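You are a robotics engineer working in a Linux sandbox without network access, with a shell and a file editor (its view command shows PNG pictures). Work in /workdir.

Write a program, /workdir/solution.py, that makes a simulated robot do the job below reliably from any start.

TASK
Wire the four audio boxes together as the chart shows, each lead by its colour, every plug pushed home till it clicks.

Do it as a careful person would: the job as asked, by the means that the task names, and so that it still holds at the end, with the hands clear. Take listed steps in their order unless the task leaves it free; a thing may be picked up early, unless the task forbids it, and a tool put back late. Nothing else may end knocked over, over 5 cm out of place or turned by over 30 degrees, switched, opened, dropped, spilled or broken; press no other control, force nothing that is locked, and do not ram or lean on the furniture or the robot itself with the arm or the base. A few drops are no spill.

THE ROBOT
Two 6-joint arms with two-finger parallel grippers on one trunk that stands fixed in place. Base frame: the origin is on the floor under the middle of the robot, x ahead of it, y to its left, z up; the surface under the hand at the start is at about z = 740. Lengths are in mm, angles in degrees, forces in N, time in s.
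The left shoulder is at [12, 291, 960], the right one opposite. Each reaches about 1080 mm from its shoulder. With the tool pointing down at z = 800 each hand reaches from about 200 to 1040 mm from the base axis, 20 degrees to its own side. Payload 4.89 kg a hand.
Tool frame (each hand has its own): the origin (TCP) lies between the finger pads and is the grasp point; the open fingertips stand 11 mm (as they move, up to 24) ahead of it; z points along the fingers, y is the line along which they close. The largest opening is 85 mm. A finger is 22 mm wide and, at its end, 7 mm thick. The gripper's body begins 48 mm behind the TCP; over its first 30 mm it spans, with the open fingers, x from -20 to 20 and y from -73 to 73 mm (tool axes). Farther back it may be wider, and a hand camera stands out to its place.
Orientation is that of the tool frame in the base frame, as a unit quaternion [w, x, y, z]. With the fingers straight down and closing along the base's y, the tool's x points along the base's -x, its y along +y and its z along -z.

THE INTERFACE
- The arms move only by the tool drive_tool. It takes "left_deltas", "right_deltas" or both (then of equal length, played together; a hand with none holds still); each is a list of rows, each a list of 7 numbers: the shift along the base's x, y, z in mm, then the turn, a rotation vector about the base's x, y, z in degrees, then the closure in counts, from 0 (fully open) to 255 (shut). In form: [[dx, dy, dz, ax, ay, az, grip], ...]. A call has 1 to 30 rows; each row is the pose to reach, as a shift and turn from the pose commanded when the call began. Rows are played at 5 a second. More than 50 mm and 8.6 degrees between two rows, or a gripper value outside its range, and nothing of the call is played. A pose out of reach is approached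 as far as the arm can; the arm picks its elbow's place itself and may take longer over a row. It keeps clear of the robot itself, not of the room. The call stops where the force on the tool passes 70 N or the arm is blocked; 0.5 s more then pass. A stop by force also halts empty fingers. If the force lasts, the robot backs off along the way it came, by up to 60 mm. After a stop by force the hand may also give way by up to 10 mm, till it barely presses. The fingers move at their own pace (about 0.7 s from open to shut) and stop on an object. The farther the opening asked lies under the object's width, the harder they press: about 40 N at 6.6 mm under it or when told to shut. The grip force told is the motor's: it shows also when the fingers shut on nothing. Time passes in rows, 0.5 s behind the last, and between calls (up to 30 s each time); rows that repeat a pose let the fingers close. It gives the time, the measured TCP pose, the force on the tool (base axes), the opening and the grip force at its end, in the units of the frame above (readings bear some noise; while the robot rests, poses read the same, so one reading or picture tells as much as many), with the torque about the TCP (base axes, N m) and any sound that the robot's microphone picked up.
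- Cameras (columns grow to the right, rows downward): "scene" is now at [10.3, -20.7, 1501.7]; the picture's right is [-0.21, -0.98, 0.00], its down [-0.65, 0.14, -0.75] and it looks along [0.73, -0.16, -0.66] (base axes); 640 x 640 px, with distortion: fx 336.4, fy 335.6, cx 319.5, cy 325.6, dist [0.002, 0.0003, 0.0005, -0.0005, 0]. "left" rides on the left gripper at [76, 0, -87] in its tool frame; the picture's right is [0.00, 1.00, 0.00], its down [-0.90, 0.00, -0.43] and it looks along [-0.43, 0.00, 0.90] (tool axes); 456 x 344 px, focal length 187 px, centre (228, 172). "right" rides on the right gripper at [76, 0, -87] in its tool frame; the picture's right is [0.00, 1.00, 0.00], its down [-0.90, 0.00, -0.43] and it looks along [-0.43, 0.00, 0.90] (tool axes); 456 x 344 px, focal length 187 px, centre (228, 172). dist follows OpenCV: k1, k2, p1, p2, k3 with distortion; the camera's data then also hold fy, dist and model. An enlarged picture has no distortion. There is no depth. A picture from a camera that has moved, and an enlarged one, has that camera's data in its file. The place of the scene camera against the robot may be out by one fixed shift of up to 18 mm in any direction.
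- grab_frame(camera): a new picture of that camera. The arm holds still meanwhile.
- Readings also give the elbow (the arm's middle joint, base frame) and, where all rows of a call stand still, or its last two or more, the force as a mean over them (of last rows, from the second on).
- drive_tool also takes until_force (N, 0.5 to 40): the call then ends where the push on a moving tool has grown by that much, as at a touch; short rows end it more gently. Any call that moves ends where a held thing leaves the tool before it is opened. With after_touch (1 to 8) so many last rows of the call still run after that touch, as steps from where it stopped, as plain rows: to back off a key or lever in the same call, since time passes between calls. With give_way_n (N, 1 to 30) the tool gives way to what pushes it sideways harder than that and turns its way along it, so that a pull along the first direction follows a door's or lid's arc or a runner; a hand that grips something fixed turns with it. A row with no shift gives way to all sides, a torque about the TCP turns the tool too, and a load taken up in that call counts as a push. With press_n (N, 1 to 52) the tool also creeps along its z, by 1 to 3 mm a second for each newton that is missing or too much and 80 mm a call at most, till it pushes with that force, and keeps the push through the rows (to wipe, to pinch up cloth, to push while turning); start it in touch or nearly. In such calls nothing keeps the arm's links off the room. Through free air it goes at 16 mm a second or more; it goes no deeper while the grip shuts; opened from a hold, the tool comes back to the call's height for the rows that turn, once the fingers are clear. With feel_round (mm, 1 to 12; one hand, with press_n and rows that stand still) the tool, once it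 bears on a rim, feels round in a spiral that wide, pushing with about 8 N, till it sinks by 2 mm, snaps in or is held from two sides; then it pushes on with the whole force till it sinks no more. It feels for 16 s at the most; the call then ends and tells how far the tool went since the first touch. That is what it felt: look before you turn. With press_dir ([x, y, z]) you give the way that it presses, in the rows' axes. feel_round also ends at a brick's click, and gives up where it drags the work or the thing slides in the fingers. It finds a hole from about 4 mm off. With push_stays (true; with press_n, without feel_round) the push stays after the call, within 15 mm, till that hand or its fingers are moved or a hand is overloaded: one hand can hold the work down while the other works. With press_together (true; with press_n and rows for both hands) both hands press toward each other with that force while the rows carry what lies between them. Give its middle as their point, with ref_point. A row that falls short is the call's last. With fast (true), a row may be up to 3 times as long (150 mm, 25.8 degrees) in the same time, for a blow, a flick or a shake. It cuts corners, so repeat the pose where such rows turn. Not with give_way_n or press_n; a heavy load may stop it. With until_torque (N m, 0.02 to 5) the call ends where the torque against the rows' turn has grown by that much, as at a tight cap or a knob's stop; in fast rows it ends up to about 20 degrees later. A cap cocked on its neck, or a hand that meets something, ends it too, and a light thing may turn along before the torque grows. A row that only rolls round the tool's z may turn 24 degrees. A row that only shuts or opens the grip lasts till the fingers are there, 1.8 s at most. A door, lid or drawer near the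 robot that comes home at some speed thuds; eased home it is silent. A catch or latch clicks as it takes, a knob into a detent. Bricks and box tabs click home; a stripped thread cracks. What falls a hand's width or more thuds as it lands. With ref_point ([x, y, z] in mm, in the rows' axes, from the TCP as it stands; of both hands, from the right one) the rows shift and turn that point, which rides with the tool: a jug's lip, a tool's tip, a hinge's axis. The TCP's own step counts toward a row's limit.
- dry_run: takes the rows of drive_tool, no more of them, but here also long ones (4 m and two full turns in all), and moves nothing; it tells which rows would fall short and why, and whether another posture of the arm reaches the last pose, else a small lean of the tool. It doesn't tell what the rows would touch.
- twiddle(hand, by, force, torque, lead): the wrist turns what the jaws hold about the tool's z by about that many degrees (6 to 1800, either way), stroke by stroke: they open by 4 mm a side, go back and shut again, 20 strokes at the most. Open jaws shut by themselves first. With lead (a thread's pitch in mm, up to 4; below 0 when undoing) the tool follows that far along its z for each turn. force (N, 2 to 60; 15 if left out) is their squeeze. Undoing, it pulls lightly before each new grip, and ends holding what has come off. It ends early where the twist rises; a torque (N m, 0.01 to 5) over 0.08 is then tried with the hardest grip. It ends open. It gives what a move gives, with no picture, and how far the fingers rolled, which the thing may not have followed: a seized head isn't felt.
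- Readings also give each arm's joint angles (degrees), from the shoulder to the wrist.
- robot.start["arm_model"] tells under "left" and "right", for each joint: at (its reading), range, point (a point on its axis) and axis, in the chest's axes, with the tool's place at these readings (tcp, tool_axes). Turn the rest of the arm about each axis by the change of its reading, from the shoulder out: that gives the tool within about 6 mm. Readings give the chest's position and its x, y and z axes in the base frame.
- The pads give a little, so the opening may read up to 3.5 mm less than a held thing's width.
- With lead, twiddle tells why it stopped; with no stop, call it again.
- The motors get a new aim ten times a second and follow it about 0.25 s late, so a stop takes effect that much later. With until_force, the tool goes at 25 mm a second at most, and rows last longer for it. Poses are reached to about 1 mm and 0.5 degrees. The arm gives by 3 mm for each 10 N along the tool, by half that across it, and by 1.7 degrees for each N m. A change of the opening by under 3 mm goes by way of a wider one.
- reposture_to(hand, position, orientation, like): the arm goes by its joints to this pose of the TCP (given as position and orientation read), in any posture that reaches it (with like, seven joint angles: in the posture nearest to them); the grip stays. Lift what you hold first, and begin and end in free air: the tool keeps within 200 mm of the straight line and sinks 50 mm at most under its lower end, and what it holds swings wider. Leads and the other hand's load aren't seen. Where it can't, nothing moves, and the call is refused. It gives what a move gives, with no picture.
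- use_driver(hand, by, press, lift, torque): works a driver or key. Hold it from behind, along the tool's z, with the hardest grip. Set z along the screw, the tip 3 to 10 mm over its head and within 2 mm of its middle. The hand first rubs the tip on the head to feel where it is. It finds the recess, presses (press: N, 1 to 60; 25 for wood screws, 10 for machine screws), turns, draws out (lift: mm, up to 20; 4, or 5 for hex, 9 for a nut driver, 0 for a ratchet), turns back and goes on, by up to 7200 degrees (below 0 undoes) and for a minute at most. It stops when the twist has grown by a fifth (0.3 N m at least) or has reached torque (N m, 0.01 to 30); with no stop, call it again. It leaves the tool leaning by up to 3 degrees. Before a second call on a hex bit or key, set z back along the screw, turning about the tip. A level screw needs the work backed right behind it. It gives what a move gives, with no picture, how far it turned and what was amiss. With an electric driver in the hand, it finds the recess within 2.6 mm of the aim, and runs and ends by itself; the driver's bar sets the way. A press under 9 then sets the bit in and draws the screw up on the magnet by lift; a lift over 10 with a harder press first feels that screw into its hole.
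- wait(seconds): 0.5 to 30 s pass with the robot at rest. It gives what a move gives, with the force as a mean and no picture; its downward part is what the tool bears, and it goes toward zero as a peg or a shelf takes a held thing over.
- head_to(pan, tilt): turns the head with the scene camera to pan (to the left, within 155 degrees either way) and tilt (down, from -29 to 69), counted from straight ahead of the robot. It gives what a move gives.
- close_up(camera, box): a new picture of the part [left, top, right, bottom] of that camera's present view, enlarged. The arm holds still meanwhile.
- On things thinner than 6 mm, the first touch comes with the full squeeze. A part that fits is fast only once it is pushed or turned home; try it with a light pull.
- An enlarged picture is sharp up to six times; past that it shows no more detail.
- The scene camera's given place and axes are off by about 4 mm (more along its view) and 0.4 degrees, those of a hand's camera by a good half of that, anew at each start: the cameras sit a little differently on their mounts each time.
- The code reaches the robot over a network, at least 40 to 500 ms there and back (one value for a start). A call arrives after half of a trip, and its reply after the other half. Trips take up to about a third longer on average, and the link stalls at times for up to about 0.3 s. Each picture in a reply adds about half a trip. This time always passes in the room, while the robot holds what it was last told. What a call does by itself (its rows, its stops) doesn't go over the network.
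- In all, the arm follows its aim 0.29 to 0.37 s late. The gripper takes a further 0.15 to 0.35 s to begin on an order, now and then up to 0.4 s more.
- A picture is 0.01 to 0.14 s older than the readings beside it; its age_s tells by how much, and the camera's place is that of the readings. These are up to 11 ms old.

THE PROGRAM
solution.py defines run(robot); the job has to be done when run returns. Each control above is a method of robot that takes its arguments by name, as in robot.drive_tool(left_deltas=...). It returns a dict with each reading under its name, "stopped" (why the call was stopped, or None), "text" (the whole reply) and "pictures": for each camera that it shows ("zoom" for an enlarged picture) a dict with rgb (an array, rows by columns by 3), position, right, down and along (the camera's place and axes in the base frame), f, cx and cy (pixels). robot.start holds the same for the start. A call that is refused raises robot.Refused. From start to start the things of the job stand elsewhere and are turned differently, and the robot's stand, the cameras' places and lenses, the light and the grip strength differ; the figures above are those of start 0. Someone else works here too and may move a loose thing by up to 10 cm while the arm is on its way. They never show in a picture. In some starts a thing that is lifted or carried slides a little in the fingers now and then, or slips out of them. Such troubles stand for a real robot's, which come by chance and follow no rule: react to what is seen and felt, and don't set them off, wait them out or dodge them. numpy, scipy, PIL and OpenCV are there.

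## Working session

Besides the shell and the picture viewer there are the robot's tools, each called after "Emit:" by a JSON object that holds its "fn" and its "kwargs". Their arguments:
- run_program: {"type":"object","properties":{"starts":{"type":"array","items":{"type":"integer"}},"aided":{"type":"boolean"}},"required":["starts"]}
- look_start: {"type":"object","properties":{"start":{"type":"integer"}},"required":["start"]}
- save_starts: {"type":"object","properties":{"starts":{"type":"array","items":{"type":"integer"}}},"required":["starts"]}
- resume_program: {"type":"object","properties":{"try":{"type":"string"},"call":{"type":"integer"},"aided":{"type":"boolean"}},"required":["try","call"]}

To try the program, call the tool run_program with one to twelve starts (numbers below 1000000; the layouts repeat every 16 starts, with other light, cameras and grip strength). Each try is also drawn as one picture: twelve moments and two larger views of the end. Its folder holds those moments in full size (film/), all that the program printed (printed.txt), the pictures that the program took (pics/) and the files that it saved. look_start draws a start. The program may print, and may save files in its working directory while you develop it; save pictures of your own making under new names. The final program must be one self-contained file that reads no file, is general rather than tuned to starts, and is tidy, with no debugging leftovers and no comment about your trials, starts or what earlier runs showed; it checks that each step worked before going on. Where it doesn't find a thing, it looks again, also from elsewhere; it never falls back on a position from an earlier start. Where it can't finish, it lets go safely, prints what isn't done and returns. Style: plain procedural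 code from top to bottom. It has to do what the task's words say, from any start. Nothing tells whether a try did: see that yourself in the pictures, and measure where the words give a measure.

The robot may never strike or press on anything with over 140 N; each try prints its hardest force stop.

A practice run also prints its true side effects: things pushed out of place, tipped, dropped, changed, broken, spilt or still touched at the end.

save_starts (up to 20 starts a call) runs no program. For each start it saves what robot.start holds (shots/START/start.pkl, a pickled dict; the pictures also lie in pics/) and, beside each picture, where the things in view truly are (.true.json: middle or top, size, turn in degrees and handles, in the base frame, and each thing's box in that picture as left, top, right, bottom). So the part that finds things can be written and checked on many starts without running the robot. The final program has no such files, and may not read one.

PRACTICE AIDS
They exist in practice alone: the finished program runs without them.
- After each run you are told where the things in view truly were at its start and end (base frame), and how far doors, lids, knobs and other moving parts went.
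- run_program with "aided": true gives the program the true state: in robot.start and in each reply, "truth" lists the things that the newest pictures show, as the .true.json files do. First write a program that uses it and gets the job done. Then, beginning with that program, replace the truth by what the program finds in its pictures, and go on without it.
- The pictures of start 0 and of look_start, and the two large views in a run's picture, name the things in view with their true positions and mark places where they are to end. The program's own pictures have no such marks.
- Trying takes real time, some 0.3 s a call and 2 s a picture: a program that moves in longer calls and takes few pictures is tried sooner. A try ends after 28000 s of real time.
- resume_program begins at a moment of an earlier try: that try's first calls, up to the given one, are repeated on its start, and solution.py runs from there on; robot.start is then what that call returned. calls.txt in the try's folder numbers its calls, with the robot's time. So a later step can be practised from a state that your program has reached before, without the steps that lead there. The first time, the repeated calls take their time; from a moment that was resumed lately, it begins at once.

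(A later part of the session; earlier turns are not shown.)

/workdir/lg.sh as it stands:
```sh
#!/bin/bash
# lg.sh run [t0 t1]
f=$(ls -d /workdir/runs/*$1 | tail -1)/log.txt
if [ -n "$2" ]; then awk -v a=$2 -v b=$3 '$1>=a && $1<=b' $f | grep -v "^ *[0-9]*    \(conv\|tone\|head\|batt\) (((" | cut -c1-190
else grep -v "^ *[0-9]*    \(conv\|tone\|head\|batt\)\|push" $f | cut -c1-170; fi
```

View /workdir/v/b.png

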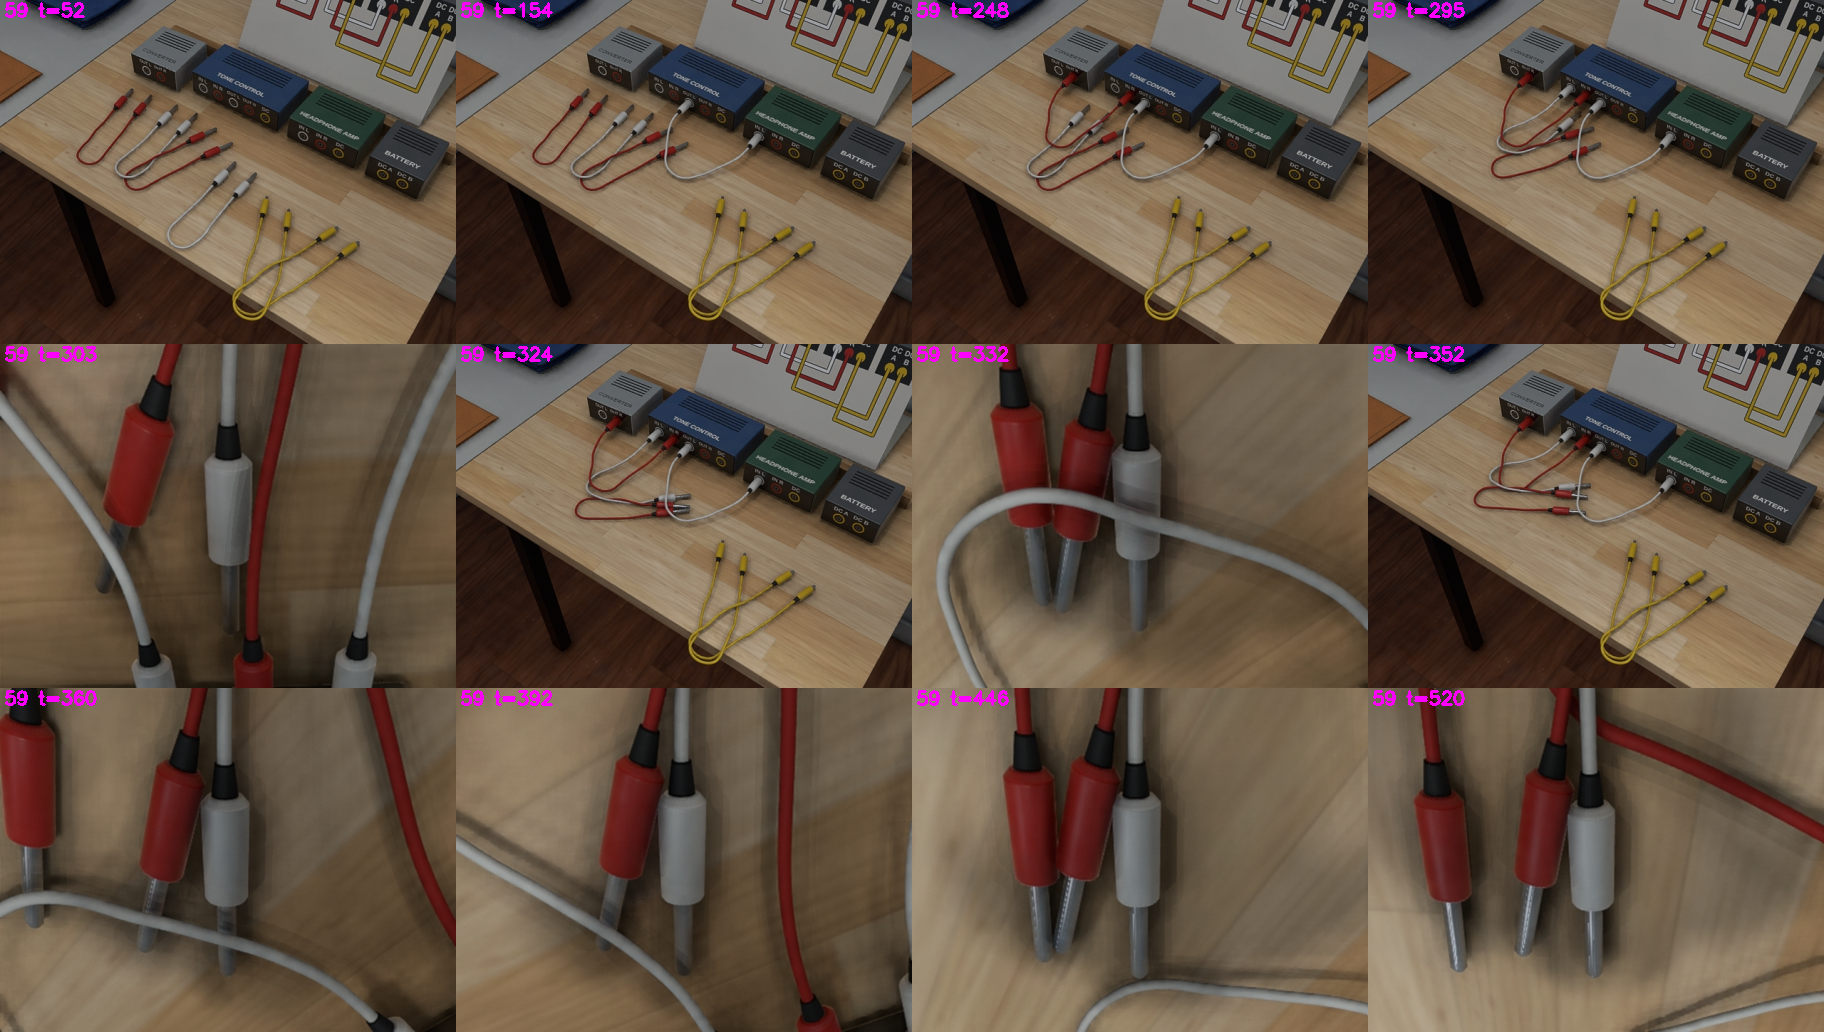

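View /workdir/v/a.png

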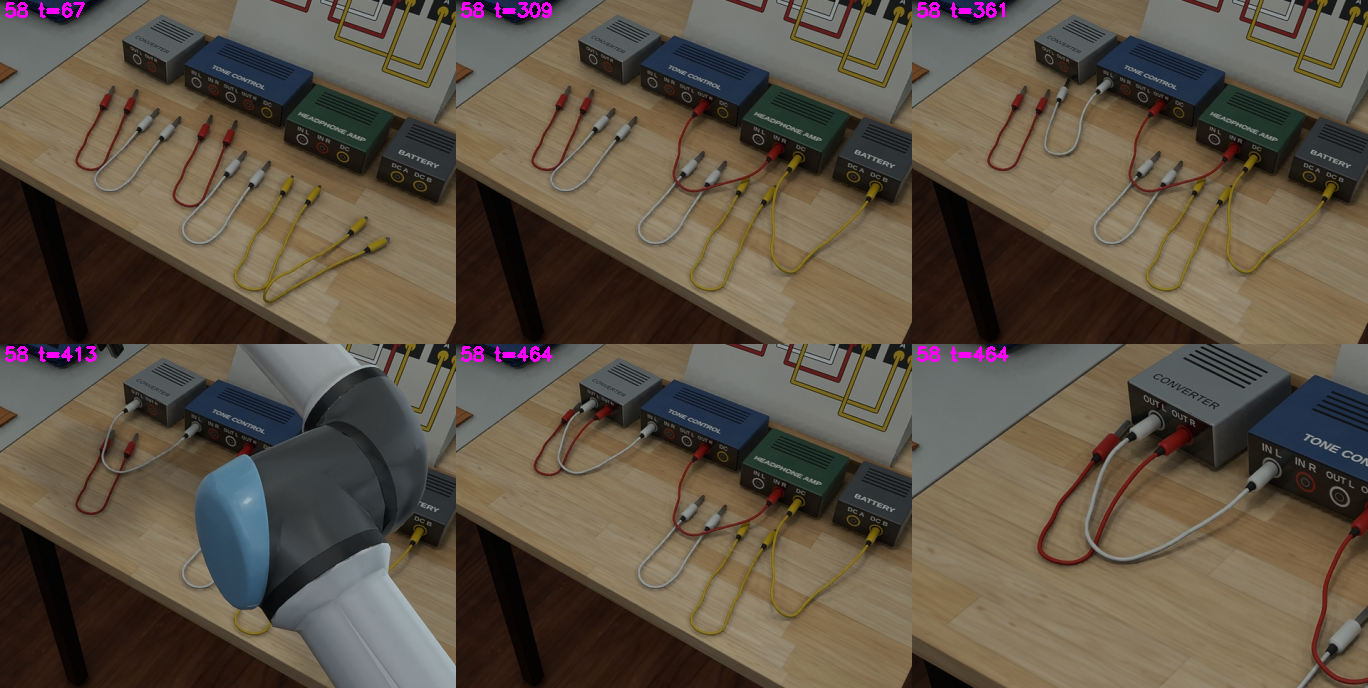

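```bash
cd /workdir && awk '$1>=400 && $1<=424' runs/011_start58/log.txt | cut -c1-200 | grep -v push; grep -A3 -B3 "40[5-9]\.\|41[0-3]\." runs/011_start58/calls.txt | cut -c1-250 | head -20; echo; for s in 49 62; do echo == $s; ./lg.sh 011_start$s | grep -v "calview\|order\|  in \|box ((\|held\|ends\|look\|survey\| cal \| box " | cut -c1-125 | grep -v "grip \[ 0\.  0\. 2[24]\.  0\.\] short -\?[01]\." ; done
```

```text
 405   home True [ 3.4  0.6 -0.4] 10
 413    tone (([-0., -0.,  0.]), ([0.2, 1. , 1. , 0.2, 0. ]))
 413    head None
 413    conv (([ 3.3, -2. , -0.7]), ([0.5, 1. ]))
 413    batt None
 413 survey 6 [('r', 2.0), ('w', 1.5), ('w', 1.4)]
 413 order [1, 2] 2.3
 413 red s,d,yaw -146 97 23 -> ('converter', 1) ['right', 35, 30, 749, 7] 
 423   look [-0.3  0.3 -2.7] z 4.3 dyaw -3 tilt 2 sc 2.05 fit 0.86
213 401.3 s drive_tool
214 402.7 s drive_tool
215 404.1 s drive_tool
216 405.4 s drive_tool
217 406.6 s drive_tool
218 409.0 s drive_tool
219 410.8 s drive_tool
220 412.8 s drive_tool
221 413.1 s close_up
222 413.7 s close_up
223 414.2 s close_up
224 414.8 s close_up
225 415.5 s close_up

== 49
  52 white s,d,yaw 92 133 -9 -> ('tone control', 2) ['right', 22, 0, 613, 7] 
  94   home True [-0.2  0.3  0.3] 15
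 103 white s,d,yaw 134 127 -45 -> ('headphone amp', 0) ['right', 22, 0, 548, 7] 
 120   grip [34.6  2.  20.4  1.5] short 0.7 w 12.9
 141   home True [ 0.3 -0.5 -0.5] 13
 149 yellow s,d,yaw 287 70 9 -> ('headphone amp', 2) ['right', 22, 0, 408, 7] 
 182   home True [ 1.   0.5 -0.3] 11
 190 yellow s,d,yaw 331 60 -17 -> ('battery', 1) ['right', 22, 0, 337, 7] 
 221   home True [0.7 0.7 0. ] 11
 229 red s,d,yaw -4 113 -9 -> ('tone control', 3) ['right', 22, 0, 610, 7] 
 246   grip [ 3.   2.  20.4  0. ] short -0.0 w 13.8
 265   home True [-0.1 -0.2  0.1] 8
 273 red s,d,yaw 67 128 -35 -> ('headphone amp', 1) ['right', 22, 0, 592, 7] 
 289   grip [33.   2.  20.4  1.5] short 0.5 w 12.8
 312   home True [ 0.5 -0.   0.4] 13
 320 white s,d,yaw -29 88 83 -> ('converter', 0) ['right', 22, 10, 758, 5] 
 361   home True [1.2 0.6 0.2] 10
 370 white s,d,yaw 7 167 175 -> ('tone control', 0) ['right', 22, 0, 681, 7] 
 411   home True [ 1.1  0.6 -0.1] 9
 420 yellow s,d,yaw 178 59 -3 -> ('battery', 0) ['right', 35, 0, 428, 2] 
 453   home True [0.5 0.2 0.4] 11
 504 yellow s,d,yaw 133 48 29 -> ('tone control', 4) ['right', 15, 0, 560, -10] 
 508   blocked False [380.3   2.   18.4   1.5] -8.3
 517   draw 4 [-46.  11.  -1.] [-54.  10.  -0.] short -1.2 w 3.4
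 528 yellow s,d,yaw 161 96 37 -> ('tone control', 4) ['right', 22, 0, 547, 7] 
 572   home True [ 0.9  0.3 -0.3] 10
 580 red s,d,yaw -238 91 1 -> ('converter', 1) ['left', 35, 0, 753, 8] 
 615   home True [-1.4  0.4  0.6] 8
 624 red s,d,yaw -195 40 49 -> ('tone control', 1) ['right', 35, 0, 722, -12] 
 634   blocked False [608.4  -5.   20.4   0. ] -6.3
 643   draw 7 [-67.  -4.  -2.] [-66. -23.   0.] short -0.6 w 2.5
 656 red s,d,yaw -130 41 19 -> ('tone control', 1) ['right', 35, 0, 692, 4] 
 665   blocked False [301.9  -5.   20.4   1.5] 5.7
 674   draw 1 [-27.  14.  -2.] [-22.  12.  -0.] short 0.4 w 0.2
 682 red s,d,yaw -133 42 23 -> ('tone control', 1) ['right', 35, 0, 688, 2] 
 690   blocked False [300.5  -5.   20.4   1.5] 2.9
 700   draw 1 [-28.  12.  -2.] [-36.  17.  -0.] short -0.7 w 6.5
 711 red s,d,yaw -104 62 -7 -> ('tone control', 1) ['right', 22, 0, 720, 7] 
 731    stop: row 6 (right hand): the force on the tool changed by as much as was asked; the  {'until_force': 3.5}
 741 red s,d,yaw -102 66 -11 -> ('tone control', 1) ['right', 22, 0, 720, 7] 
 763    stop: row 2 (right hand): the force on the tool changed by as much as was asked; the  {'until_force': 3.5}
 776 red s,d,yaw -102 64 -11 -> ('tone control', 1) ['right', 22, 0, 721, 7] 
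 798    stop: row 3 (right hand): the force on the tool changed by as much as was asked; the  {'until_force': 3.5}
 811 red s,d,yaw -102 62 -13 -> ('tone control', 1) ['right', 22, 0, 723, 7] 
 821   blocked True [ 0.  0. 24.  0.] 9.0
 830   draw 1 [-17.  26.  -2.] [-14.  21.  -0.] short 0.2 w 2.3
 840 red s,d,yaw -96 71 -25 -> ('tone control', 1) ['right', 22, 0, 740, 7] 
 878   home True [ 0.  -0.   0.7] 13
 886 troubles [0, 0, 0, 7, 0, 0, 0, 0, 1, 0, 0, 0]
== 62
  52 red s,d,yaw 22 110 0 -> ('tone control', 3) ['right', 22, 0, 514, 7] 
  92   home True [-1.1  0.2  0.6] 8
 101 red s,d,yaw 90 53 -16 -> ('headphone amp', 1) ['right', 22, 0, 479, 7] 
 111   blocked False [95.3 -5.  20.4  1.5] 25.2
 120   draw 3 [-18.  35.  -2.] [10. 39. -0.] short -0.4 w 3.5
 131 red s,d,yaw 87 54 -26 -> ('headphone amp', 1) ['right', 22, 0, 507, 7] 
 146    stop: row 7 (right hand): the force on the tool changed by as much as was asked; the  {'until_force': 5}
 146    touch [1.7 0.6 1.7]
 148   grip [12.1 -5.  20.4  1.5] short 1.6 w 12.7
 170   home True [-0.9 -0.1  0.3] 9
 177 yellow s,d,yaw 293 57 22 -> ('headphone amp', 2) ['right', 22, 0, 337, 7] 
 214   home True [ 1.4  0.  -0. ] 8
 223 yellow s,d,yaw 335 30 -16 -> ('battery', 1) ['right', 22, 0, 265, 7] 
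 256   home True [ 0.9 -0.1  0. ] 8
 263 white s,d,yaw 146 70 -10 -> ('headphone amp', 0) ['right', 22, 0, 413, 7] 
 300   home True [ 1.2  0.3 -0.1] 11
 308 white s,d,yaw 101 46 6 -> ('tone control', 2) ['right', 22, 0, 545, 7] 
 346   home True [-0.   0.   0.5] 9
 355 yellow s,d,yaw 204 82 8 -> ('tone control', 4) ['right', 22, 0, 474, 7] 
 389   home True [ 0.5  0.5 -0.2] 11
 397 yellow s,d,yaw 243 72 -38 -> ('battery', 0) ['right', 22, 0, 378, 7] 
 410    stop: row 1 (right hand): the force on the tool passed its limit at 70 N (the reading {}
 410   grip [22.6  0.  18.4  0. ] short -0.4 w 3.0
 417 yellow s,d,yaw 269 73 -48 -> ('battery', 0) ['right', 22, 0, 375, 7] 
 424   blocked True [ 0.  0. 22.  0.] 37.2
 433   draw 6 [ 4. 59. -1.] [ 5. 70.  0.] short 0.1 w 2.6
 445 yellow s,d,yaw 219 120 -48 -> ('battery', 0) ['right', 22, 0, 416, 7] 
 480   home True [ 1.   0.3 -0.4] 11
 487 white s,d,yaw -60 92 -8 -> ('tone control', 0) ['right', 22, 0, 615, 7] 
 521   home True [ 0.3 -0.3 -0.2] 9
 530 white s,d,yaw -123 40 8 -> ('converter', 0) ['right', 22, 0, 734, 7] 
 567   home True [ 0.8 -0.1 -0.1] 10
 576 red s,d,yaw -247 74 2 -> ('converter', 1) ['left', 22, 0, 734, 7] 
 611   home True [-1.6 -0.1  0.5] 10
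 663 red s,d,yaw -192 57 18 -> ('tone control', 1) ['right', 22, 0, 722, 7] 
 669   blocked False [373.4  -5.   24.    0. ] 19.6
 676    stop: row 7 (right hand): the force on the tool changed by as much as was asked; the  {'until_force': 5}
 676    touch [0.1 0.6 3. ]
 682   draw 246 [-27.  16.  -2.] [-11.  54.  -0.] short 3.0 w 3.5
 694 red s,d,yaw -255 110 80 -> ('tone control', 1) ['left', 22, 0, 713, 7] 
 732    stop: row 9 (left hand): the force on the tool changed by as much as was asked; the c {'until_force': 11}
 737   home True [-2.   0.6  0.7] 9
 745 troubles [0, 0, 0, 1, 0, 0, 0, 1, 0, 2, 0, 0]
```

```bash
cd /workdir && ls && cat build.sh && cat p_head.py p_dbg.py p_geo.py p_arm.py
```

```text
base0.py
build.sh
dev.py
ed.py
lg.sh
mont.py
p_act.py
p_arm.py
p_box.py
p_dbg.py
p_exp.py
p_geo.py
p_head.py
p_plan.py
p_plug.py
p_see.py
ph.py
pics
pics.py
rings16.pkl
rp.py
runs
shots
solution.py
start0
sz
t1.py
t10.py
t11.py
t12.py
t2.py
t3.py
t4.py
t5.py
t6.py
t7.py
t8.py
t9.py
th.py
v
#!/bin/bash
cd /workdir
if [ "$1" = final ]; then
  cat p_head.py p_geo.py p_box.py p_plug.py p_arm.py p_see.py p_act.py p_plan.py | grep -v '# dbg' > solution.py
else
  cat p_head.py p_dbg.py p_geo.py p_box.py p_plug.py p_arm.py p_see.py p_act.py p_plan.py > solution.py
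fi
python -m pyflakes solution.py 2>/dev/null || python -c "import solution"
"""Wires the converter, tone control, headphone amp and battery together, one plug at a time.

The head camera finds the boxes and the loose plugs. A hand camera measures each plug before it is
gripped and again in the fingers, and the plug is pushed into its socket until it is heard to click.
Lengths are in mm, angles in degrees, forces in N.
"""
import itertools

import cv2
import numpy as np
from scipy import ndimage
from scipy.optimize import least_squares
from scipy.spatial.transform import Rotation

# The boxes with their sockets' colours from left to right, and the pairs of sockets that the chart joins.
BOXES = {"converter": ("white", "red"), "tone control": ("white", "red", "white", "red", "yellow"),
         "headphone amp": ("white", "red", "yellow"), "battery": ("yellow", "yellow")}
WIRING = [(("converter", 0), ("tone control", 0)), (("converter", 1), ("tone control", 1)),
          (("tone control", 2), ("headphone amp", 0)), (("tone control", 3), ("headphone amp", 1)),
          (("tone control", 4), ("battery", 0)), (("headphone amp", 2), ("battery", 1))]
SOCKET_STEP, SOCKET_HEIGHT, RING_RADIUS = 36.0, 26.0, 9.25
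BOX_HEIGHT, BOX_DEPTH, BOX_MARGIN = 53.0, 100.0, 34.0

# A plug's measures; places along its axis count from the middle of its body.
PLUGS = {"white": {"radius": 7.0, "pin": 30.0, "cord": 295.0},
         "red": {"radius": 7.0, "pin": 30.0, "cord": 295.0},
         "yellow": {"radius": 6.0, "pin": 9.5, "cord": 360.0}}
COLOURS = list(PLUGS)
BODY_FRONT, BODY_RIM, PLUG_TAIL = 15.0, -12.5, -23.0
RELIEF = (-14.5, 3.9, -23.0, 2.7)

# The robot.
UP = np.array([0.0, 0.0, 1.0])
TABLE_HEIGHT = 740.0
PARKED = {"right": np.array([430.0, -620.0, 1100.0]), "left": np.array([480.0, 380.0, 1100.0])}
FINGERTIP, FINGER_HALF = 24.4, 11.0
HAND_CAMERA = np.array([76.0, 0.0, -87.0])
SNAG = 3.5


LOG = []
def say(job, *words, quiet=False):
    with np.printoptions(suppress=True, linewidth=200):
        line = "%4.0f " % job["now"]["clock"] + " ".join(str(w) for w in words)
    line = line.replace("array", "").replace("np.float64", "").replace("np.int64", "")
    with open("log.txt", "a") as f:
        f.write(line + "\n")
def finish_log():
    pass


SHOTS = [0]
def note(job, view, camera):
    import pickle
    SHOTS[0] += 1
    keep = {k: job[k] for k in ("table", "mounts", "casts", "boxes", "seated", "bystanders", "troubles", "row") if k in job}
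    keep["now"] = {k: v for k, v in job["now"].items() if k not in ("pictures", "arm_model")}
    with open("states.pkl", "ab") as f:
        pickle.dump((SHOTS[0], camera, {k: v for k, v in view.items() if k != "rgb"}, keep), f)


# ---------------------------------------------------------------- geometry and pictures

def unit(v):
    return np.asarray(v, float) / np.linalg.norm(v)


def heading(yaw):
    """The level unit vector at this angle (degrees) from the base's x."""
    return np.array([np.cos(np.radians(yaw)), np.sin(np.radians(yaw)), 0.0])


def yaw_of(v):
    return float(np.degrees(np.arctan2(v[1], v[0])))


def wrap(angle):
    return (angle + 180.0) % 360.0 - 180.0


def turn(axis, degrees):
    return Rotation.from_rotvec(unit(axis) * np.radians(degrees)).as_matrix()


def tool_axes(yaw, pitch, roll=0.0):
    """Tool axes with the fingers down, leaning ahead along yaw by pitch, rolled about that heading."""
    return turn(UP, yaw) @ turn([1, 0, 0], roll) @ turn([0, 1, 0], -pitch) @ np.diag([-1.0, 1.0, -1.0])


def as_view(picture):
    """A picture with its camera: place p and axes R (columns: right, down, along)."""
    axes = np.column_stack([picture["right"], picture["down"], picture["along"]])
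    return {"rgb": np.asarray(picture["rgb"], np.float32), "p": np.array(picture["position"], float),
            "R": Rotation.from_matrix(axes).as_matrix(), "f": picture["f"], "fy": picture.get("fy", picture["f"]),
            "cx": picture["cx"], "cy": picture["cy"], "dist": picture.get("dist")}


def project(view, points):
    q = (np.asarray(points, float) - view["p"]) @ view["R"]
    depth = np.maximum(q[..., 2], 1.0)
    x, y = q[..., 0] / depth, q[..., 1] / depth
    if view["dist"] is not None:
        k1, k2, p1, p2, k3 = view["dist"]
        r2 = np.minimum(x * x + y * y, 4.0)
        gain = 1 + r2 * (k1 + r2 * (k2 + r2 * k3))
        x, y = x * gain + 2 * p1 * x * y + p2 * (r2 + 2 * x * x), y * gain + p1 * (r2 + 2 * y * y) + 2 * p2 * x * y
    return np.stack([view["cx"] + view["f"] * x, view["cy"] + view["fy"] * y], -1)


def in_view(view, points, margin=0.0):
    uv = project(view, points)
    rows, columns = view["rgb"].shape[:2]
    return (uv[..., 0] > margin) & (uv[..., 0] < columns - margin) & (uv[..., 1] > margin) & (uv[..., 1] < rows - margin)


def sample(view, points, image=None):
    """The picture's values (or those of an image made from it) where these points show."""
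    uv = (project(view, points) - 0.5).astype(np.float32)
    image = view["rgb"] if image is None else image
    count = uv[..., 0].size
    flat = np.zeros((-(-count // 1000) * 1000, 2), np.float32)
    flat[:count] = uv.reshape(-1, 2)
    values = cv2.remap(image, flat.reshape(-1, 1000, 2), None, cv2.INTER_LINEAR, borderMode=cv2.BORDER_CONSTANT)
    return values.reshape(len(flat), -1)[:count].reshape(uv.shape[:-1] + image.shape[2:])


# ---------------------------------------------------------------- arms

def pose_in(reply, hand):
    w, x, y, z = reply[hand + "_orientation"]
    return np.array(reply[hand + "_position"], float), Rotation.from_quat([x, y, z, w]).as_matrix()


def pose_of(job, hand):
    return pose_in(job["now"], hand)


def poses_along(start, waypoints, step):
    """Poses a row apart on straight lines through the waypoints (place, axes and maybe a step of its own)."""
    poses = [start]
    for place, axes, *own_step in waypoints:
        last_place, last_axes = poses[-1]
        swing = Rotation.from_matrix(axes @ last_axes.T).as_rotvec()
        count = int(max(np.linalg.norm(place - last_place) / min(own_step + [step]),
                        np.degrees(np.linalg.norm(swing)) / 8)) + 1
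        for share in np.arange(1, count + 1) / count:
            poses.append((last_place + share * (place - last_place),
                          Rotation.from_rotvec(share * swing).as_matrix() @ last_axes))
    return poses[1:]


def as_rows(start, poses, grip):
    return [(place - start[0]).tolist() + Rotation.from_matrix(axes @ start[1].T).as_rotvec(degrees=True).tolist()
            + [grip] for place, axes in poses]


def drive(job, hand, waypoints, step=48.0, opening=None, rest=1, **options):
    """Moves a hand through the waypoints. Tells whether it went all the way."""
    if opening is not None:
        job["grip"][hand] = round(255 * (1 - opening / 85))
    start = pose_of(job, hand)
    poses = poses_along(start, waypoints, step)
    poses += poses[-1:] * rest
    for first in range(0, len(poses), 30):
        rows = as_rows(start, poses[first:first + 30], job["grip"][hand])
        job["now"] = job["robot"].drive_tool(**{hand + "_deltas": rows}, **options)
        job["clicked"] |= "snap" in job["now"]["text"] or "click" in str(job["now"].get("heard"))
        if job["now"]["stopped"]:
            say(job, "   stop:", job["now"]["stopped"][11:90], options)  # dbg
            return False
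        start = poses[:first + 30][-1]
    return True


def nudge(job, hand, shift, **options):
    place, axes = pose_of(job, hand)
    return drive(job, hand, [(place + shift, axes)], **options)


def set_fingers(job, hand, opening):
    """Opens or shuts the fingers where the hand is, and gives the width that they come to."""
    nudge(job, hand, np.zeros(3), opening=opening, rest=2 if opening else 3)
    return job["now"][hand + "_grip_width"]


def overhead(job, place):
    """A pose high over the leads near a place, well clear of the boxes and the chart."""
    way = heading(row_yaw(job))
    place = place - way * max(110 - distance_out(job, place), 0)
    return np.array([place[0], place[1], job["table"] + 230]), tool_axes(row_yaw(job), 20)


def park(job):
    """Takes the empty hands up and out of the head camera's way."""
    for hand, parked in PARKED.items():
        place, axes = pose_of(job, hand)
        if np.linalg.norm(place - parked) > 20:
            waypoints = [(parked, tool_axes(0, 0))]
            if job["boxes"] and place[2] < job["table"] + 220:
                lifted = place + UP * max(job["table"] + 110 - place[2], 0)
                waypoints = [(lifted, axes), overhead(job, place)] + waypoints
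            drive(job, hand, waypoints, rest=0)


def stretch(job, hand, place, axes):
    """How far the arm's first wrist joint is from its shoulder at this pose; about 815 is a straight arm."""
    side = 1 if hand == "right" else -1
    base = np.add(job["robot"].start["chest position"], job["robot"].start["arm_model"][hand]["point"][0])
    wrist = place - 242 * axes[:, 2] - base
    across = heading(yaw_of(wrist) + 90 - side * np.degrees(np.arcsin(min(134 / np.hypot(*wrist[:2]), 1))))
    return float(np.linalg.norm(wrist - 100 * unit(np.cross(axes[:, 2], across)) - 134 * side * across))


def in_reach(job, hand, poses):
    rows = as_rows(pose_of(job, hand), poses, job["grip"][hand])
    try:
        text = job["robot"].dry_run(**{hand + "_deltas": rows})["text"]
        "fall short" in text and say(job, "   refused", text[:170])  # dbg
        return "fall short" not in text
    except job["robot"].Refused:
        return False


def room_for_hand(job, place, axes, opening, own=None):
    """The least distance from the gripper and its camera to the boxes and to the seated plugs with their tails."""
    half = opening / 2
    profile = np.array([[-69, 20, 65], [-48, 20, half + 42], [-27, 16, half + 31], [-15, 16, half + 24],
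                        [-6, 13, half + 19], [4, 11, half + 14], [12, 11, half + 7.5], [FINGERTIP, 11, half + 7.5]])
    points = [[a * x, b * y, z] for z, x, y in profile for a in (-1, 1) for b in (-1, 0, 1)]
    points += [HAND_CAMERA + [x, y, 12] for x in (-20, 20) for y in (-22, 22)]
    points = place + np.array(points) @ axes.T
    room = 99.0
    for name, pose in job["boxes"].items():
        local = (points - [pose[0], pose[1], job["table"]]) @ turn(UP, pose[2]) - [BOX_DEPTH / 2, 0, 0]
        size = [BOX_DEPTH / 2, (len(BOXES[name]) - 1) * SOCKET_STEP / 2 + BOX_MARGIN, BOX_HEIGHT]
        room = min(room, (np.abs(local) - size).max(1).min())
    out = np.arange(0, 56, 3.0)
    for socket in job["seated"] - {own}:
        middle, way = socket_pose(job, socket)
        x, y, z = ((middle - np.outer(out, way) - place) @ axes).T
        gaps = np.max([np.abs(x) - np.interp(z, profile[:, 0], profile[:, 1]), z - FINGERTIP,
                       np.abs(y) - np.interp(z, profile[:, 0], profile[:, 2])], axis=0)
        room = min(room, (gaps - np.interp(out, (28, 32, 38), (7, 4, 2.5))).min())
    return float(room)
```

```bash
cd /workdir && cat p_act.py
```

```text
# ---------------------------------------------------------------- gripping and plugging in

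def grip_pose(job, plug, pitch, along=0.0, raised=0.0):
    """The tool's pose for gripping a lying plug with the fingertips' middle so far along its axis."""
    axes = tool_axes(yaw_of(plug["axis"]), pitch)
    tip = plug["at"] + along * plug["axis"]
    tip[2] = max(tip[2] - 5.5, job["table"] + 1.4) + raised + FINGER_HALF * np.sin(np.radians(abs(pitch)))
    return tip - FINGERTIP * axes[:, 2], axes


def hover_pose(plug, pitch):
    """The tool's pose for looking at a lying plug along the fingers."""
    axes = tool_axes(yaw_of(plug["axis"]), pitch)
    return plug["at"] - axes @ (HAND_CAMERA + [0, 0, 165]), axes


def held_as(plug, place, axes):
    """A plug in the axes of the tool that holds it."""
    return dict(plug, at=(plug["at"] - place) @ axes, axis=plug["axis"] @ axes)


def pose_holding(held, middle, way, roll):
    """The tool's pose that brings a held plug's middle to a place, pointing along a level way."""
    axes = tool_axes(yaw_of(way), 25)
    axes = Rotation.align_vectors([way], [axes @ held["axis"]])[0].as_matrix() @ axes
    axes = turn(way, roll) @ axes
    return middle - axes @ held["at"], axes


def carry_plans(job, plug, middle, way, socket=None):
    """Hands, pitches and rolls that may take a lying plug to a place, the easiest first."""
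    plans = []
    for hand, pitch, roll in itertools.product(PARKED, (22, 15, 29, 35, 8), (0, 10, 20, 30, -10, -20, -30)):
        if socket is None and roll or socket is not None and pitch < 15:
            continue
        grip = grip_pose(job, plug, pitch)
        held = held_as(plug, *grip)
        goal = pose_holding(held, middle, way, roll)
        poses = [hover_pose(plug, max(pitch, 22)), (grip[0] - 85 * grip[1][:, 2], grip[1]), grip,
                 (goal[0] + 30 * UP - 50 * way, goal[1]), (goal[0] + 12 * way, goal[1])]
        longest = max(stretch(job, hand, *pose) for pose in poses)
        room = min(room_for_hand(job, *grip, 24), room_for_hand(job, *goal, 24, socket) + 2)
        cost = max(longest - 750, 0) / 12 + abs(pitch - 22) / 10 + abs(roll) / 14 + max(4 - room, 0)
        if longest < 812 and hand in job["mounts"]:
            plans.append({"hand": hand, "pitch": pitch, "roll": roll, "poses": poses, "cost": cost, "long": longest, "room": room})
    return sorted(plans, key=lambda plan: plan["cost"])


def reachable_plan(job, plug, middle, way, socket=None):
    """The easiest plan that the arm can follow, or None."""
    plans = carry_plans(job, plug, middle, way, socket)
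    refusals = {hand: 0 for hand in PARKED}
    for plan in plans:
        hand = plan["hand"]
        if refusals[hand] < 6:
            if in_reach(job, hand, [overhead(job, plug["at"])] + plan["poses"]):
                return plan
            refusals[hand] += 1
    return None


def clutter(job, view, plug, along, across):
    """The area (mm2) that cords or other plugs take, or that is not seen, in a strip on each side of a plug's axis."""
    ahead, aside = np.meshgrid(np.arange(along[0], along[1], 1.0), np.arange(across[0], across[1], 0.5))
    way = heading(yaw_of(plug["axis"]))
    points = [plug["at"][0], plug["at"][1], job["table"] + 5] + ahead[..., None] * way
    points = points + np.multiply.outer([-1, 1], aside[..., None] * np.cross(UP, way))
    taken = ramp(paints_at(view, points)[..., :4].max(-1), 0.35, 0.75)
    return float(0.5 * np.where(in_view(view, points), taken, 0.15).sum())


def best_grip(job, others, plug, pitch):
    """Where along a plug, how wide and how high to grip it so as to catch nothing else, after the cost of
    that. others is a picture without the plug."""
    radius, grips = PLUGS[plug["colour"]]["radius"], []
    lying_on = clutter(job, others, plug, (-13, 14), (0, radius - 1))
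    for along, spare in itertools.product((0, -3, 2, -5), (5, 3.2)):
        caught = clutter(job, others, plug, (along - 14, along + 12), (radius - 1, radius + spare + 1))
        trodden = clutter(job, others, plug, (along - 14, along + 2), (radius + spare + 1, radius + spare + 8))
        room = room_for_hand(job, *grip_pose(job, plug, pitch, along), 2 * (radius + spare))
        cost = 4 * lying_on + caught + 0.25 * trodden + 15 * max(-room, 0) + 0.4 * abs(along) + (5 - spare) * 0.8
        grips.append((cost, along, 2 * (radius + spare), 1.5 * (trodden > 8)))
    return min(grips)


def inspect_plug(job, hand, plug, pitch):
    """Brings the hand's camera over a plug and measures it. Gives the plug and the picture, or None."""
    waypoints = [overhead(job, plug["at"])]
    for _ in range(3):
        drive(job, hand, waypoints + [hover_pose(plug, max(pitch, 22))], opening=24, rest=2)
        waypoints = []
        view, yaw = look(job, hand, plug["at"], 2.6), yaw_of(plug["axis"])
        near = np.r_[plug["at"][:2], job["table"] + PLUGS[plug["colour"]]["radius"]]
        found = best_plug(view, plug["colour"], near, 8, yaw + np.arange(-30, 31, 7.5))
        if found["score"] < 1.4:
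            found = best_plug(view, plug["colour"], near, 24, yaw + np.arange(0, 360, 10))
        found = fit_plug(view, found, np.array([3, 3, 1.5, 8, 4]))
        say(job, "  look", (found["at"] - plug["at"]).round(1), "z", round(found["at"][2] - job["table"], 1), "dyaw", round(wrap(yaw_of(found["axis"]) - yaw)), "tilt", round(57 * found["axis"][2]), "sc", round(found["score"], 2), "fit", round(found["fit"], 2))  # dbg
        if found["score"] < 1.0 or found["fit"] < 0.35:
            return None
        if found["at"][2] < near[2] + 1.5:
            sight = found["at"] - view["p"]
            found["at"] = view["p"] + sight * (near[2] - view["p"][2]) / sight[2]
            found["axis"] = heading(yaw_of(found["axis"]))
        if np.linalg.norm(found["at"] - plug["at"]) < 12 and abs(wrap(yaw_of(found["axis"]) - yaw)) < 18:
            return found, view
        plug = found
    return None


def lower_hand(job, hand, place, axes, opening):
    """Takes the open fingers down along their own line, the last part slowly. Gives how far short they stay."""
    back = -axes[:, 2]
    drive(job, hand, [(place + 85 * back, axes), (place + 35 * back, axes), (place + 16 * back, axes, 12)],
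          opening=opening)
    if not drive(job, hand, [(place + 6 * back, axes), (place, axes, 2.1)], step=4, until_force=5):
        say(job, "   touch", (pose_of(job, hand)[0] - place).round(1))  # dbg
    return (pose_of(job, hand)[0] - place) @ back


def let_go(job, hand, opening=23):
    """Opens the fingers a little and draws them out along their own line."""
    set_fingers(job, hand, opening)
    place, axes = pose_of(job, hand)
    drive(job, hand, [(place - 24 * axes[:, 2], axes, 13), (place - 70 * axes[:, 2], axes)], step=25, rest=0)


def holds_plug(job, hand, colour):
    return -2.6 < job["now"][hand + "_grip_width"] - 2 * PLUGS[colour]["radius"] < 0.4


def measure_held(job, hand, held):
    """Measures how the plug lies in the fingers now. Gives None where it isn't seen there."""
    place, axes = pose_of(job, hand)
    guess = dict(held, at=place + axes @ held["at"], axis=axes @ held["axis"])
    view, fits = look(job, hand, guess["at"], 4), []
    for ahead, up, tilt in itertools.product((0, -6, 6), (0, -4, 4), (0, -16, 16)):
        other = dict(guess, at=guess["at"] + ahead * guess["axis"] + up * UP,
                     axis=unit(guess["axis"] + np.tan(np.radians(tilt)) * UP))
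        plug = fit_plug(view, other, np.array([3, 0.7, 3, 3, 10]), held=True)
        moved = np.linalg.norm(plug["at"] - guess["at"]) + 20 * np.linalg.norm(plug["axis"] - guess["axis"])
        fits.append((plug["fit"] - 0.025 * moved, plug))
        if fits[-1][0] > 0.7:
            break
    best = held_as(max(fits, key=lambda fit: fit[0])[1], place, axes)
    say(job, "  held", (best["at"] - held["at"]).round(1), (57 * (best["axis"] - held["axis"])).round(), round(best["fit"], 2), len(fits))  # dbg
    return best if best["fit"] > 0.45 else None


def pick_up(job, hand, plug, others, pitch, grip):
    """Grips a measured plug, draws its pin out from under any cord and lifts it.
    Gives how it is held, or None with the hand empty."""
    _, along, opening, raised = grip
    short = lower_hand(job, hand, *grip_pose(job, plug, pitch, along, raised), opening)
    if short < 2.5:
        set_fingers(job, hand, 0)
    say(job, "  grip", np.round(grip, 1), "short", round(short, 1), "w", job["now"][hand + "_grip_width"])  # dbg
    if holds_plug(job, hand, plug["colour"]):
        place, axes = pose_of(job, hand)
        held = held_as(plug, place, axes)
        held["at"][1] = 0.0
        pin = PLUGS[plug["colour"]]["pin"]
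        covered = clutter(job, others, plug, (BODY_FRONT - 3, BODY_FRONT + pin), (0, 5)) > 10
        back = place + 3 * UP - heading(yaw_of(plug["axis"])) * (pin + 12 if covered else 8)
        nudge(job, hand, 3 * UP, rest=0)
        if drive(job, hand, [(back, axes), (back + 45 * UP, axes)], step=10, rest=0, until_force=SNAG) \
                and holds_plug(job, hand, plug["colour"]):
            return held
        drive(job, hand, [(back, axes)], step=5, until_force=SNAG)
    let_go(job, hand, opening)
    return None


def carry(job, hand, place, axes):
    """Carries a plug over the other leads and down to a pose. Stops, and says so, where it snags or is lost."""
    here, level = pose_of(job, hand)
    waypoints = [(place, axes)]
    if np.linalg.norm((place - here)[:2]) > 15:
        top = max(place[2], job["table"] + 73)
        start, end = np.r_[here[:2], top], np.r_[place[:2], top]
        start = start - heading(row_yaw(job)) * np.clip(85 - distance_out(job, start), 0, 30)
        waypoints = [(start, level), (end, axes)] + waypoints
    return drive(job, hand, waypoints, step=20, rest=2, until_force=SNAG)


def free_spots(job, view, near, colour):
    """Places on the table for a plug that points at the boxes, those clear of cords and near a point first."""
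    spots = []
    for right, out in itertools.product(np.arange(-240, 241, 15), np.arange(75, 200, 15)):
        at = row_point(job, distance_right(job, near) + right, out) + PLUGS[colour]["radius"] * UP
        spot = {"colour": colour, "at": at, "axis": heading(row_yaw(job))}
        if -260 < distance_right(job, at) < 400:
            spots.append((clutter(job, view, spot, (-22, 26), (0, 22)) + 0.8 * np.linalg.norm(at - near), spot))
    return [spot for _, spot in sorted(spots, key=lambda pair: pair[0])]


def lay_down(job, hand, held, spot):
    """Lays the held plug on the table, at a spot if it gets there, and lets go."""
    place, axes = pose_holding(held, spot["at"] + UP, heading(yaw_of(spot["axis"])), 0)
    carry(job, hand, place + 12 * UP, axes)
    drive(job, hand, [(np.r_[pose_of(job, hand)[0][:2], place[2]], axes)], step=2.5, until_force=4)
    let_go(job, hand)


def follow_cord(job, view, plug, length):
    """Points of a plug's own cord, 4 mm apart, from its tail on."""
    own = COLOURS.index(plug["colour"])
    points = [np.r_[(plug["at"] + PLUG_TAIL * plug["axis"])[:2], job["table"] + 5]]
    yaw, bends = yaw_of(-plug["axis"]), np.arange(-14, 14.1, 3.5)
    while 4 * len(points) < length:
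        ways = np.array([heading(yaw + bend) for bend in bends])
        paint = paints_at(view, points[-1] + ways[:, None] * np.array([4, 7, 10, 13])[:, None])[..., own].mean(1)
        yaw += bends[np.argmax(paint - np.abs(bends) / 200)]
        points.append(points[-1] + 4 * heading(yaw))
    return np.array(points)


def draw_out(job, hand, plug, pitch):
    """Frees a plug that can't be gripped where it lies: pinches its cord and draws it to a clear place."""
    behind = dict(plug, at=plug["at"] - 55 * plug["axis"])
    drive(job, hand, [hover_pose(behind, pitch)], rest=2)
    view = look(job, hand, behind["at"] + 10 * plug["axis"], 1.3)
    cord, pinches = follow_cord(job, view, plug, 130), []
    view = without(view, plug, cord)
    for k in range(2, 19):
        piece = dict(plug, at=cord[k], axis=unit(cord[k - 2] - cord[k + 2]))
        place, axes = grip_pose(job, dict(piece, at=cord[k] - 5 * UP), 10)
        pinches.append((clutter(job, view, piece, (-14, 13), (0, 8)) + clutter(job, view, piece, (-14, 13), (0, 15)) + 0.6 * k
                        + 30 * max(3 - room_for_hand(job, place, axes, 14), 0)
                        + 10 * max(stretch(job, hand, place, axes) - 800, 0), piece, place, axes))
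    cost, piece, place, axes = min(pinches, key=lambda pinch: pinch[0])
    pulls = []
    for back, aside in itertools.product((25, 40, 55, 70), (0, -0.4, 0.4, -0.9, 0.9)):
        shift = back * unit(aside * np.cross(UP, piece["axis"]) - piece["axis"])
        line = piece["at"] + shift - plug["at"]
        trail = np.linalg.norm(piece["at"] - plug["at"])
        moved = dict(plug, at=piece["at"] + shift - trail * unit(line), axis=-unit(line))
        out = distance_out(job, moved["at"])
        pulls.append((clutter(job, view, moved, (-18, 22), (0, 11)) + clutter(job, view, moved, (-18, 18), (0, 20))
                      + 0.3 * back + 2 * max(out - 210, 60 - out, 0)
                      + 30 * max(3 - room_for_hand(job, place + shift, axes, 14), 0), shift))
    shift = min(pulls, key=lambda pull: pull[0])[1]
    short = lower_hand(job, hand, place - 1.2 * UP, axes, 13)
    width = set_fingers(job, hand, 0)
    say(job, "  draw", round(cost), (piece["at"] - plug["at"]).round(), shift.round(), "short", round(short, 1), "w", width)  # dbg
    if width > 0.8:
        nudge(job, hand, 3 * UP, rest=0)
        nudge(job, hand, shift, step=5, until_force=SNAG)
    let_go(job, hand, max(width + 8, 14))


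def push_home(job, hand, way, limit):
    """Pushes on in short steps, giving way to side forces, till the plug clicks or the force passes a limit."""
    start = pose_of(job, hand)[0]
    for _ in range(25):
        force = np.array(job["now"][hand + "_force"])
        say(job, "   push", round((pose_of(job, hand)[0] - start) @ way, 1), force.round(), round(-force @ way))  # dbg
        if job["clicked"] or -force @ way > limit or (pose_of(job, hand)[0] - start) @ way > 45:
            break
        aside = force - (force @ way) * way
        give = np.clip(aside / 8, -1, 1) * (np.linalg.norm(aside) > 3)
        if not nudge(job, hand, (3.5 if -force @ way < 12 else 2.0) * way + give, step=1.8, rest=0):
            break
    return job["clicked"]


def aim_at(job, hand, held, socket, roll):
    """Brings the held plug's tip close before a socket and measures the box and the plug anew.
    Gives how the plug is held, or None where it snags, or where it or the box isn't seen."""
    name, tip = socket[0], BODY_FRONT + PLUGS[held["colour"]]["pin"]

    def bring(offset):
        middle, way = socket_pose(job, socket)
        place = middle - tip * way + turn(UP, yaw_of(way)) @ offset
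        return carry(job, hand, *pose_holding(held, place, way, roll)) and holds_plug(job, hand, held["colour"])

    def measure_box(zoom, searches, needed=None):
        view = look(job, hand, socket_pose(job, socket)[0], zoom)
        found = locate_box(job, view, name, job["boxes"][name], searches, needed)
        say(job, "  box", found and ((found[0] - job["boxes"][name]).round(1), found[1].round(1)))  # dbg
        if found:
            job["boxes"][name] = found[0]
        return bool(found)

    if not bring([-14, 0, 3]):
        return None
    if not measure_box(2, ((0, 0), (5, 1)), 0.3):
        inward = -1 if socket == wiring_of(socket)[0] else 1
        if not (bring([-40, 55 * inward, 35]) and measure_box(1.3, ((8, 3), (30, 12))) and bring([-14, 0, 3])):
            return None
    return measure_held(job, hand, held)


def insert(job, hand, mouth, axes, way, pin):
    """Pushes the held plug in from the pose at which its tip meets the socket, feeling round for the hole
    where it is stopped. Tells whether it clicked."""
    drive(job, hand, [(mouth - 7 * way, axes)], step=5)
    job["clicked"] = False
    if drive(job, hand, [(mouth - 3 * way, axes), (mouth + 3 * way, axes, 1.6)], step=2.2, until_force=8) and pin > 15:
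        nudge(job, hand, (pin - 12) * way, step=2.5, until_force=11)
    say(job, "  in", round((pose_of(job, hand)[0] - mouth) @ way, 1), job["now"][hand + "_force"])  # dbg
    if not push_home(job, hand, way, 17):
        nudge(job, hand, np.array(job["now"][hand + "_force"]) / 5, rest=0)
        nudge(job, hand, np.zeros(3), press_n=15, feel_round=5, press_dir=way.tolist())
        say(job, "  felt", ((pose_of(job, hand)[0] - mouth) @ turn(UP, yaw_of(way))).round(1), job["clicked"], job["now"]["text"][:400])  # dbg
        push_home(job, hand, way, 25)
    return job["clicked"]


def plug_in(job, hand, gripped, socket, roll):
    """Puts the held plug into a socket till it clicks. Tells whether the plug was left in the socket."""
    pin = PLUGS[gripped["colour"]]["pin"]
    for _ in range(3):
        held = aim_at(job, hand, gripped, socket, roll)
        if held is None:
            return False
        middle, way = socket_pose(job, socket)
        mouth, axes = pose_holding(held, middle - (BODY_FRONT + pin) * way, way, roll)
        if not 4 < np.degrees(np.arcsin(axes[:, 2] @ way)) < 45:
            return False
        insert(job, hand, mouth, axes, way, pin)
        for regrip in (True, True, False):
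            force = np.array(job["now"][hand + "_force"])
            say(job, "  home", job["clicked"], ((pose_of(job, hand)[0] - mouth) @ turn(UP, yaw_of(way)) - [pin, 0, 0]).round(1), round(-force @ way))  # dbg
            nudge(job, hand, force / 7, rest=0)
            if job["clicked"]:
                job["seated"].add(socket)
            elif nudge(job, hand, -(pin + 12) * way, step=2.5, until_force=4):
                break
            if job["clicked"] or not regrip:
                let_go(job, hand)
                return True
            set_fingers(job, hand, 21)
            nudge(job, hand, -3 * way)
            set_fingers(job, hand, 0)
            push_home(job, hand, way, 25)
    return False
```

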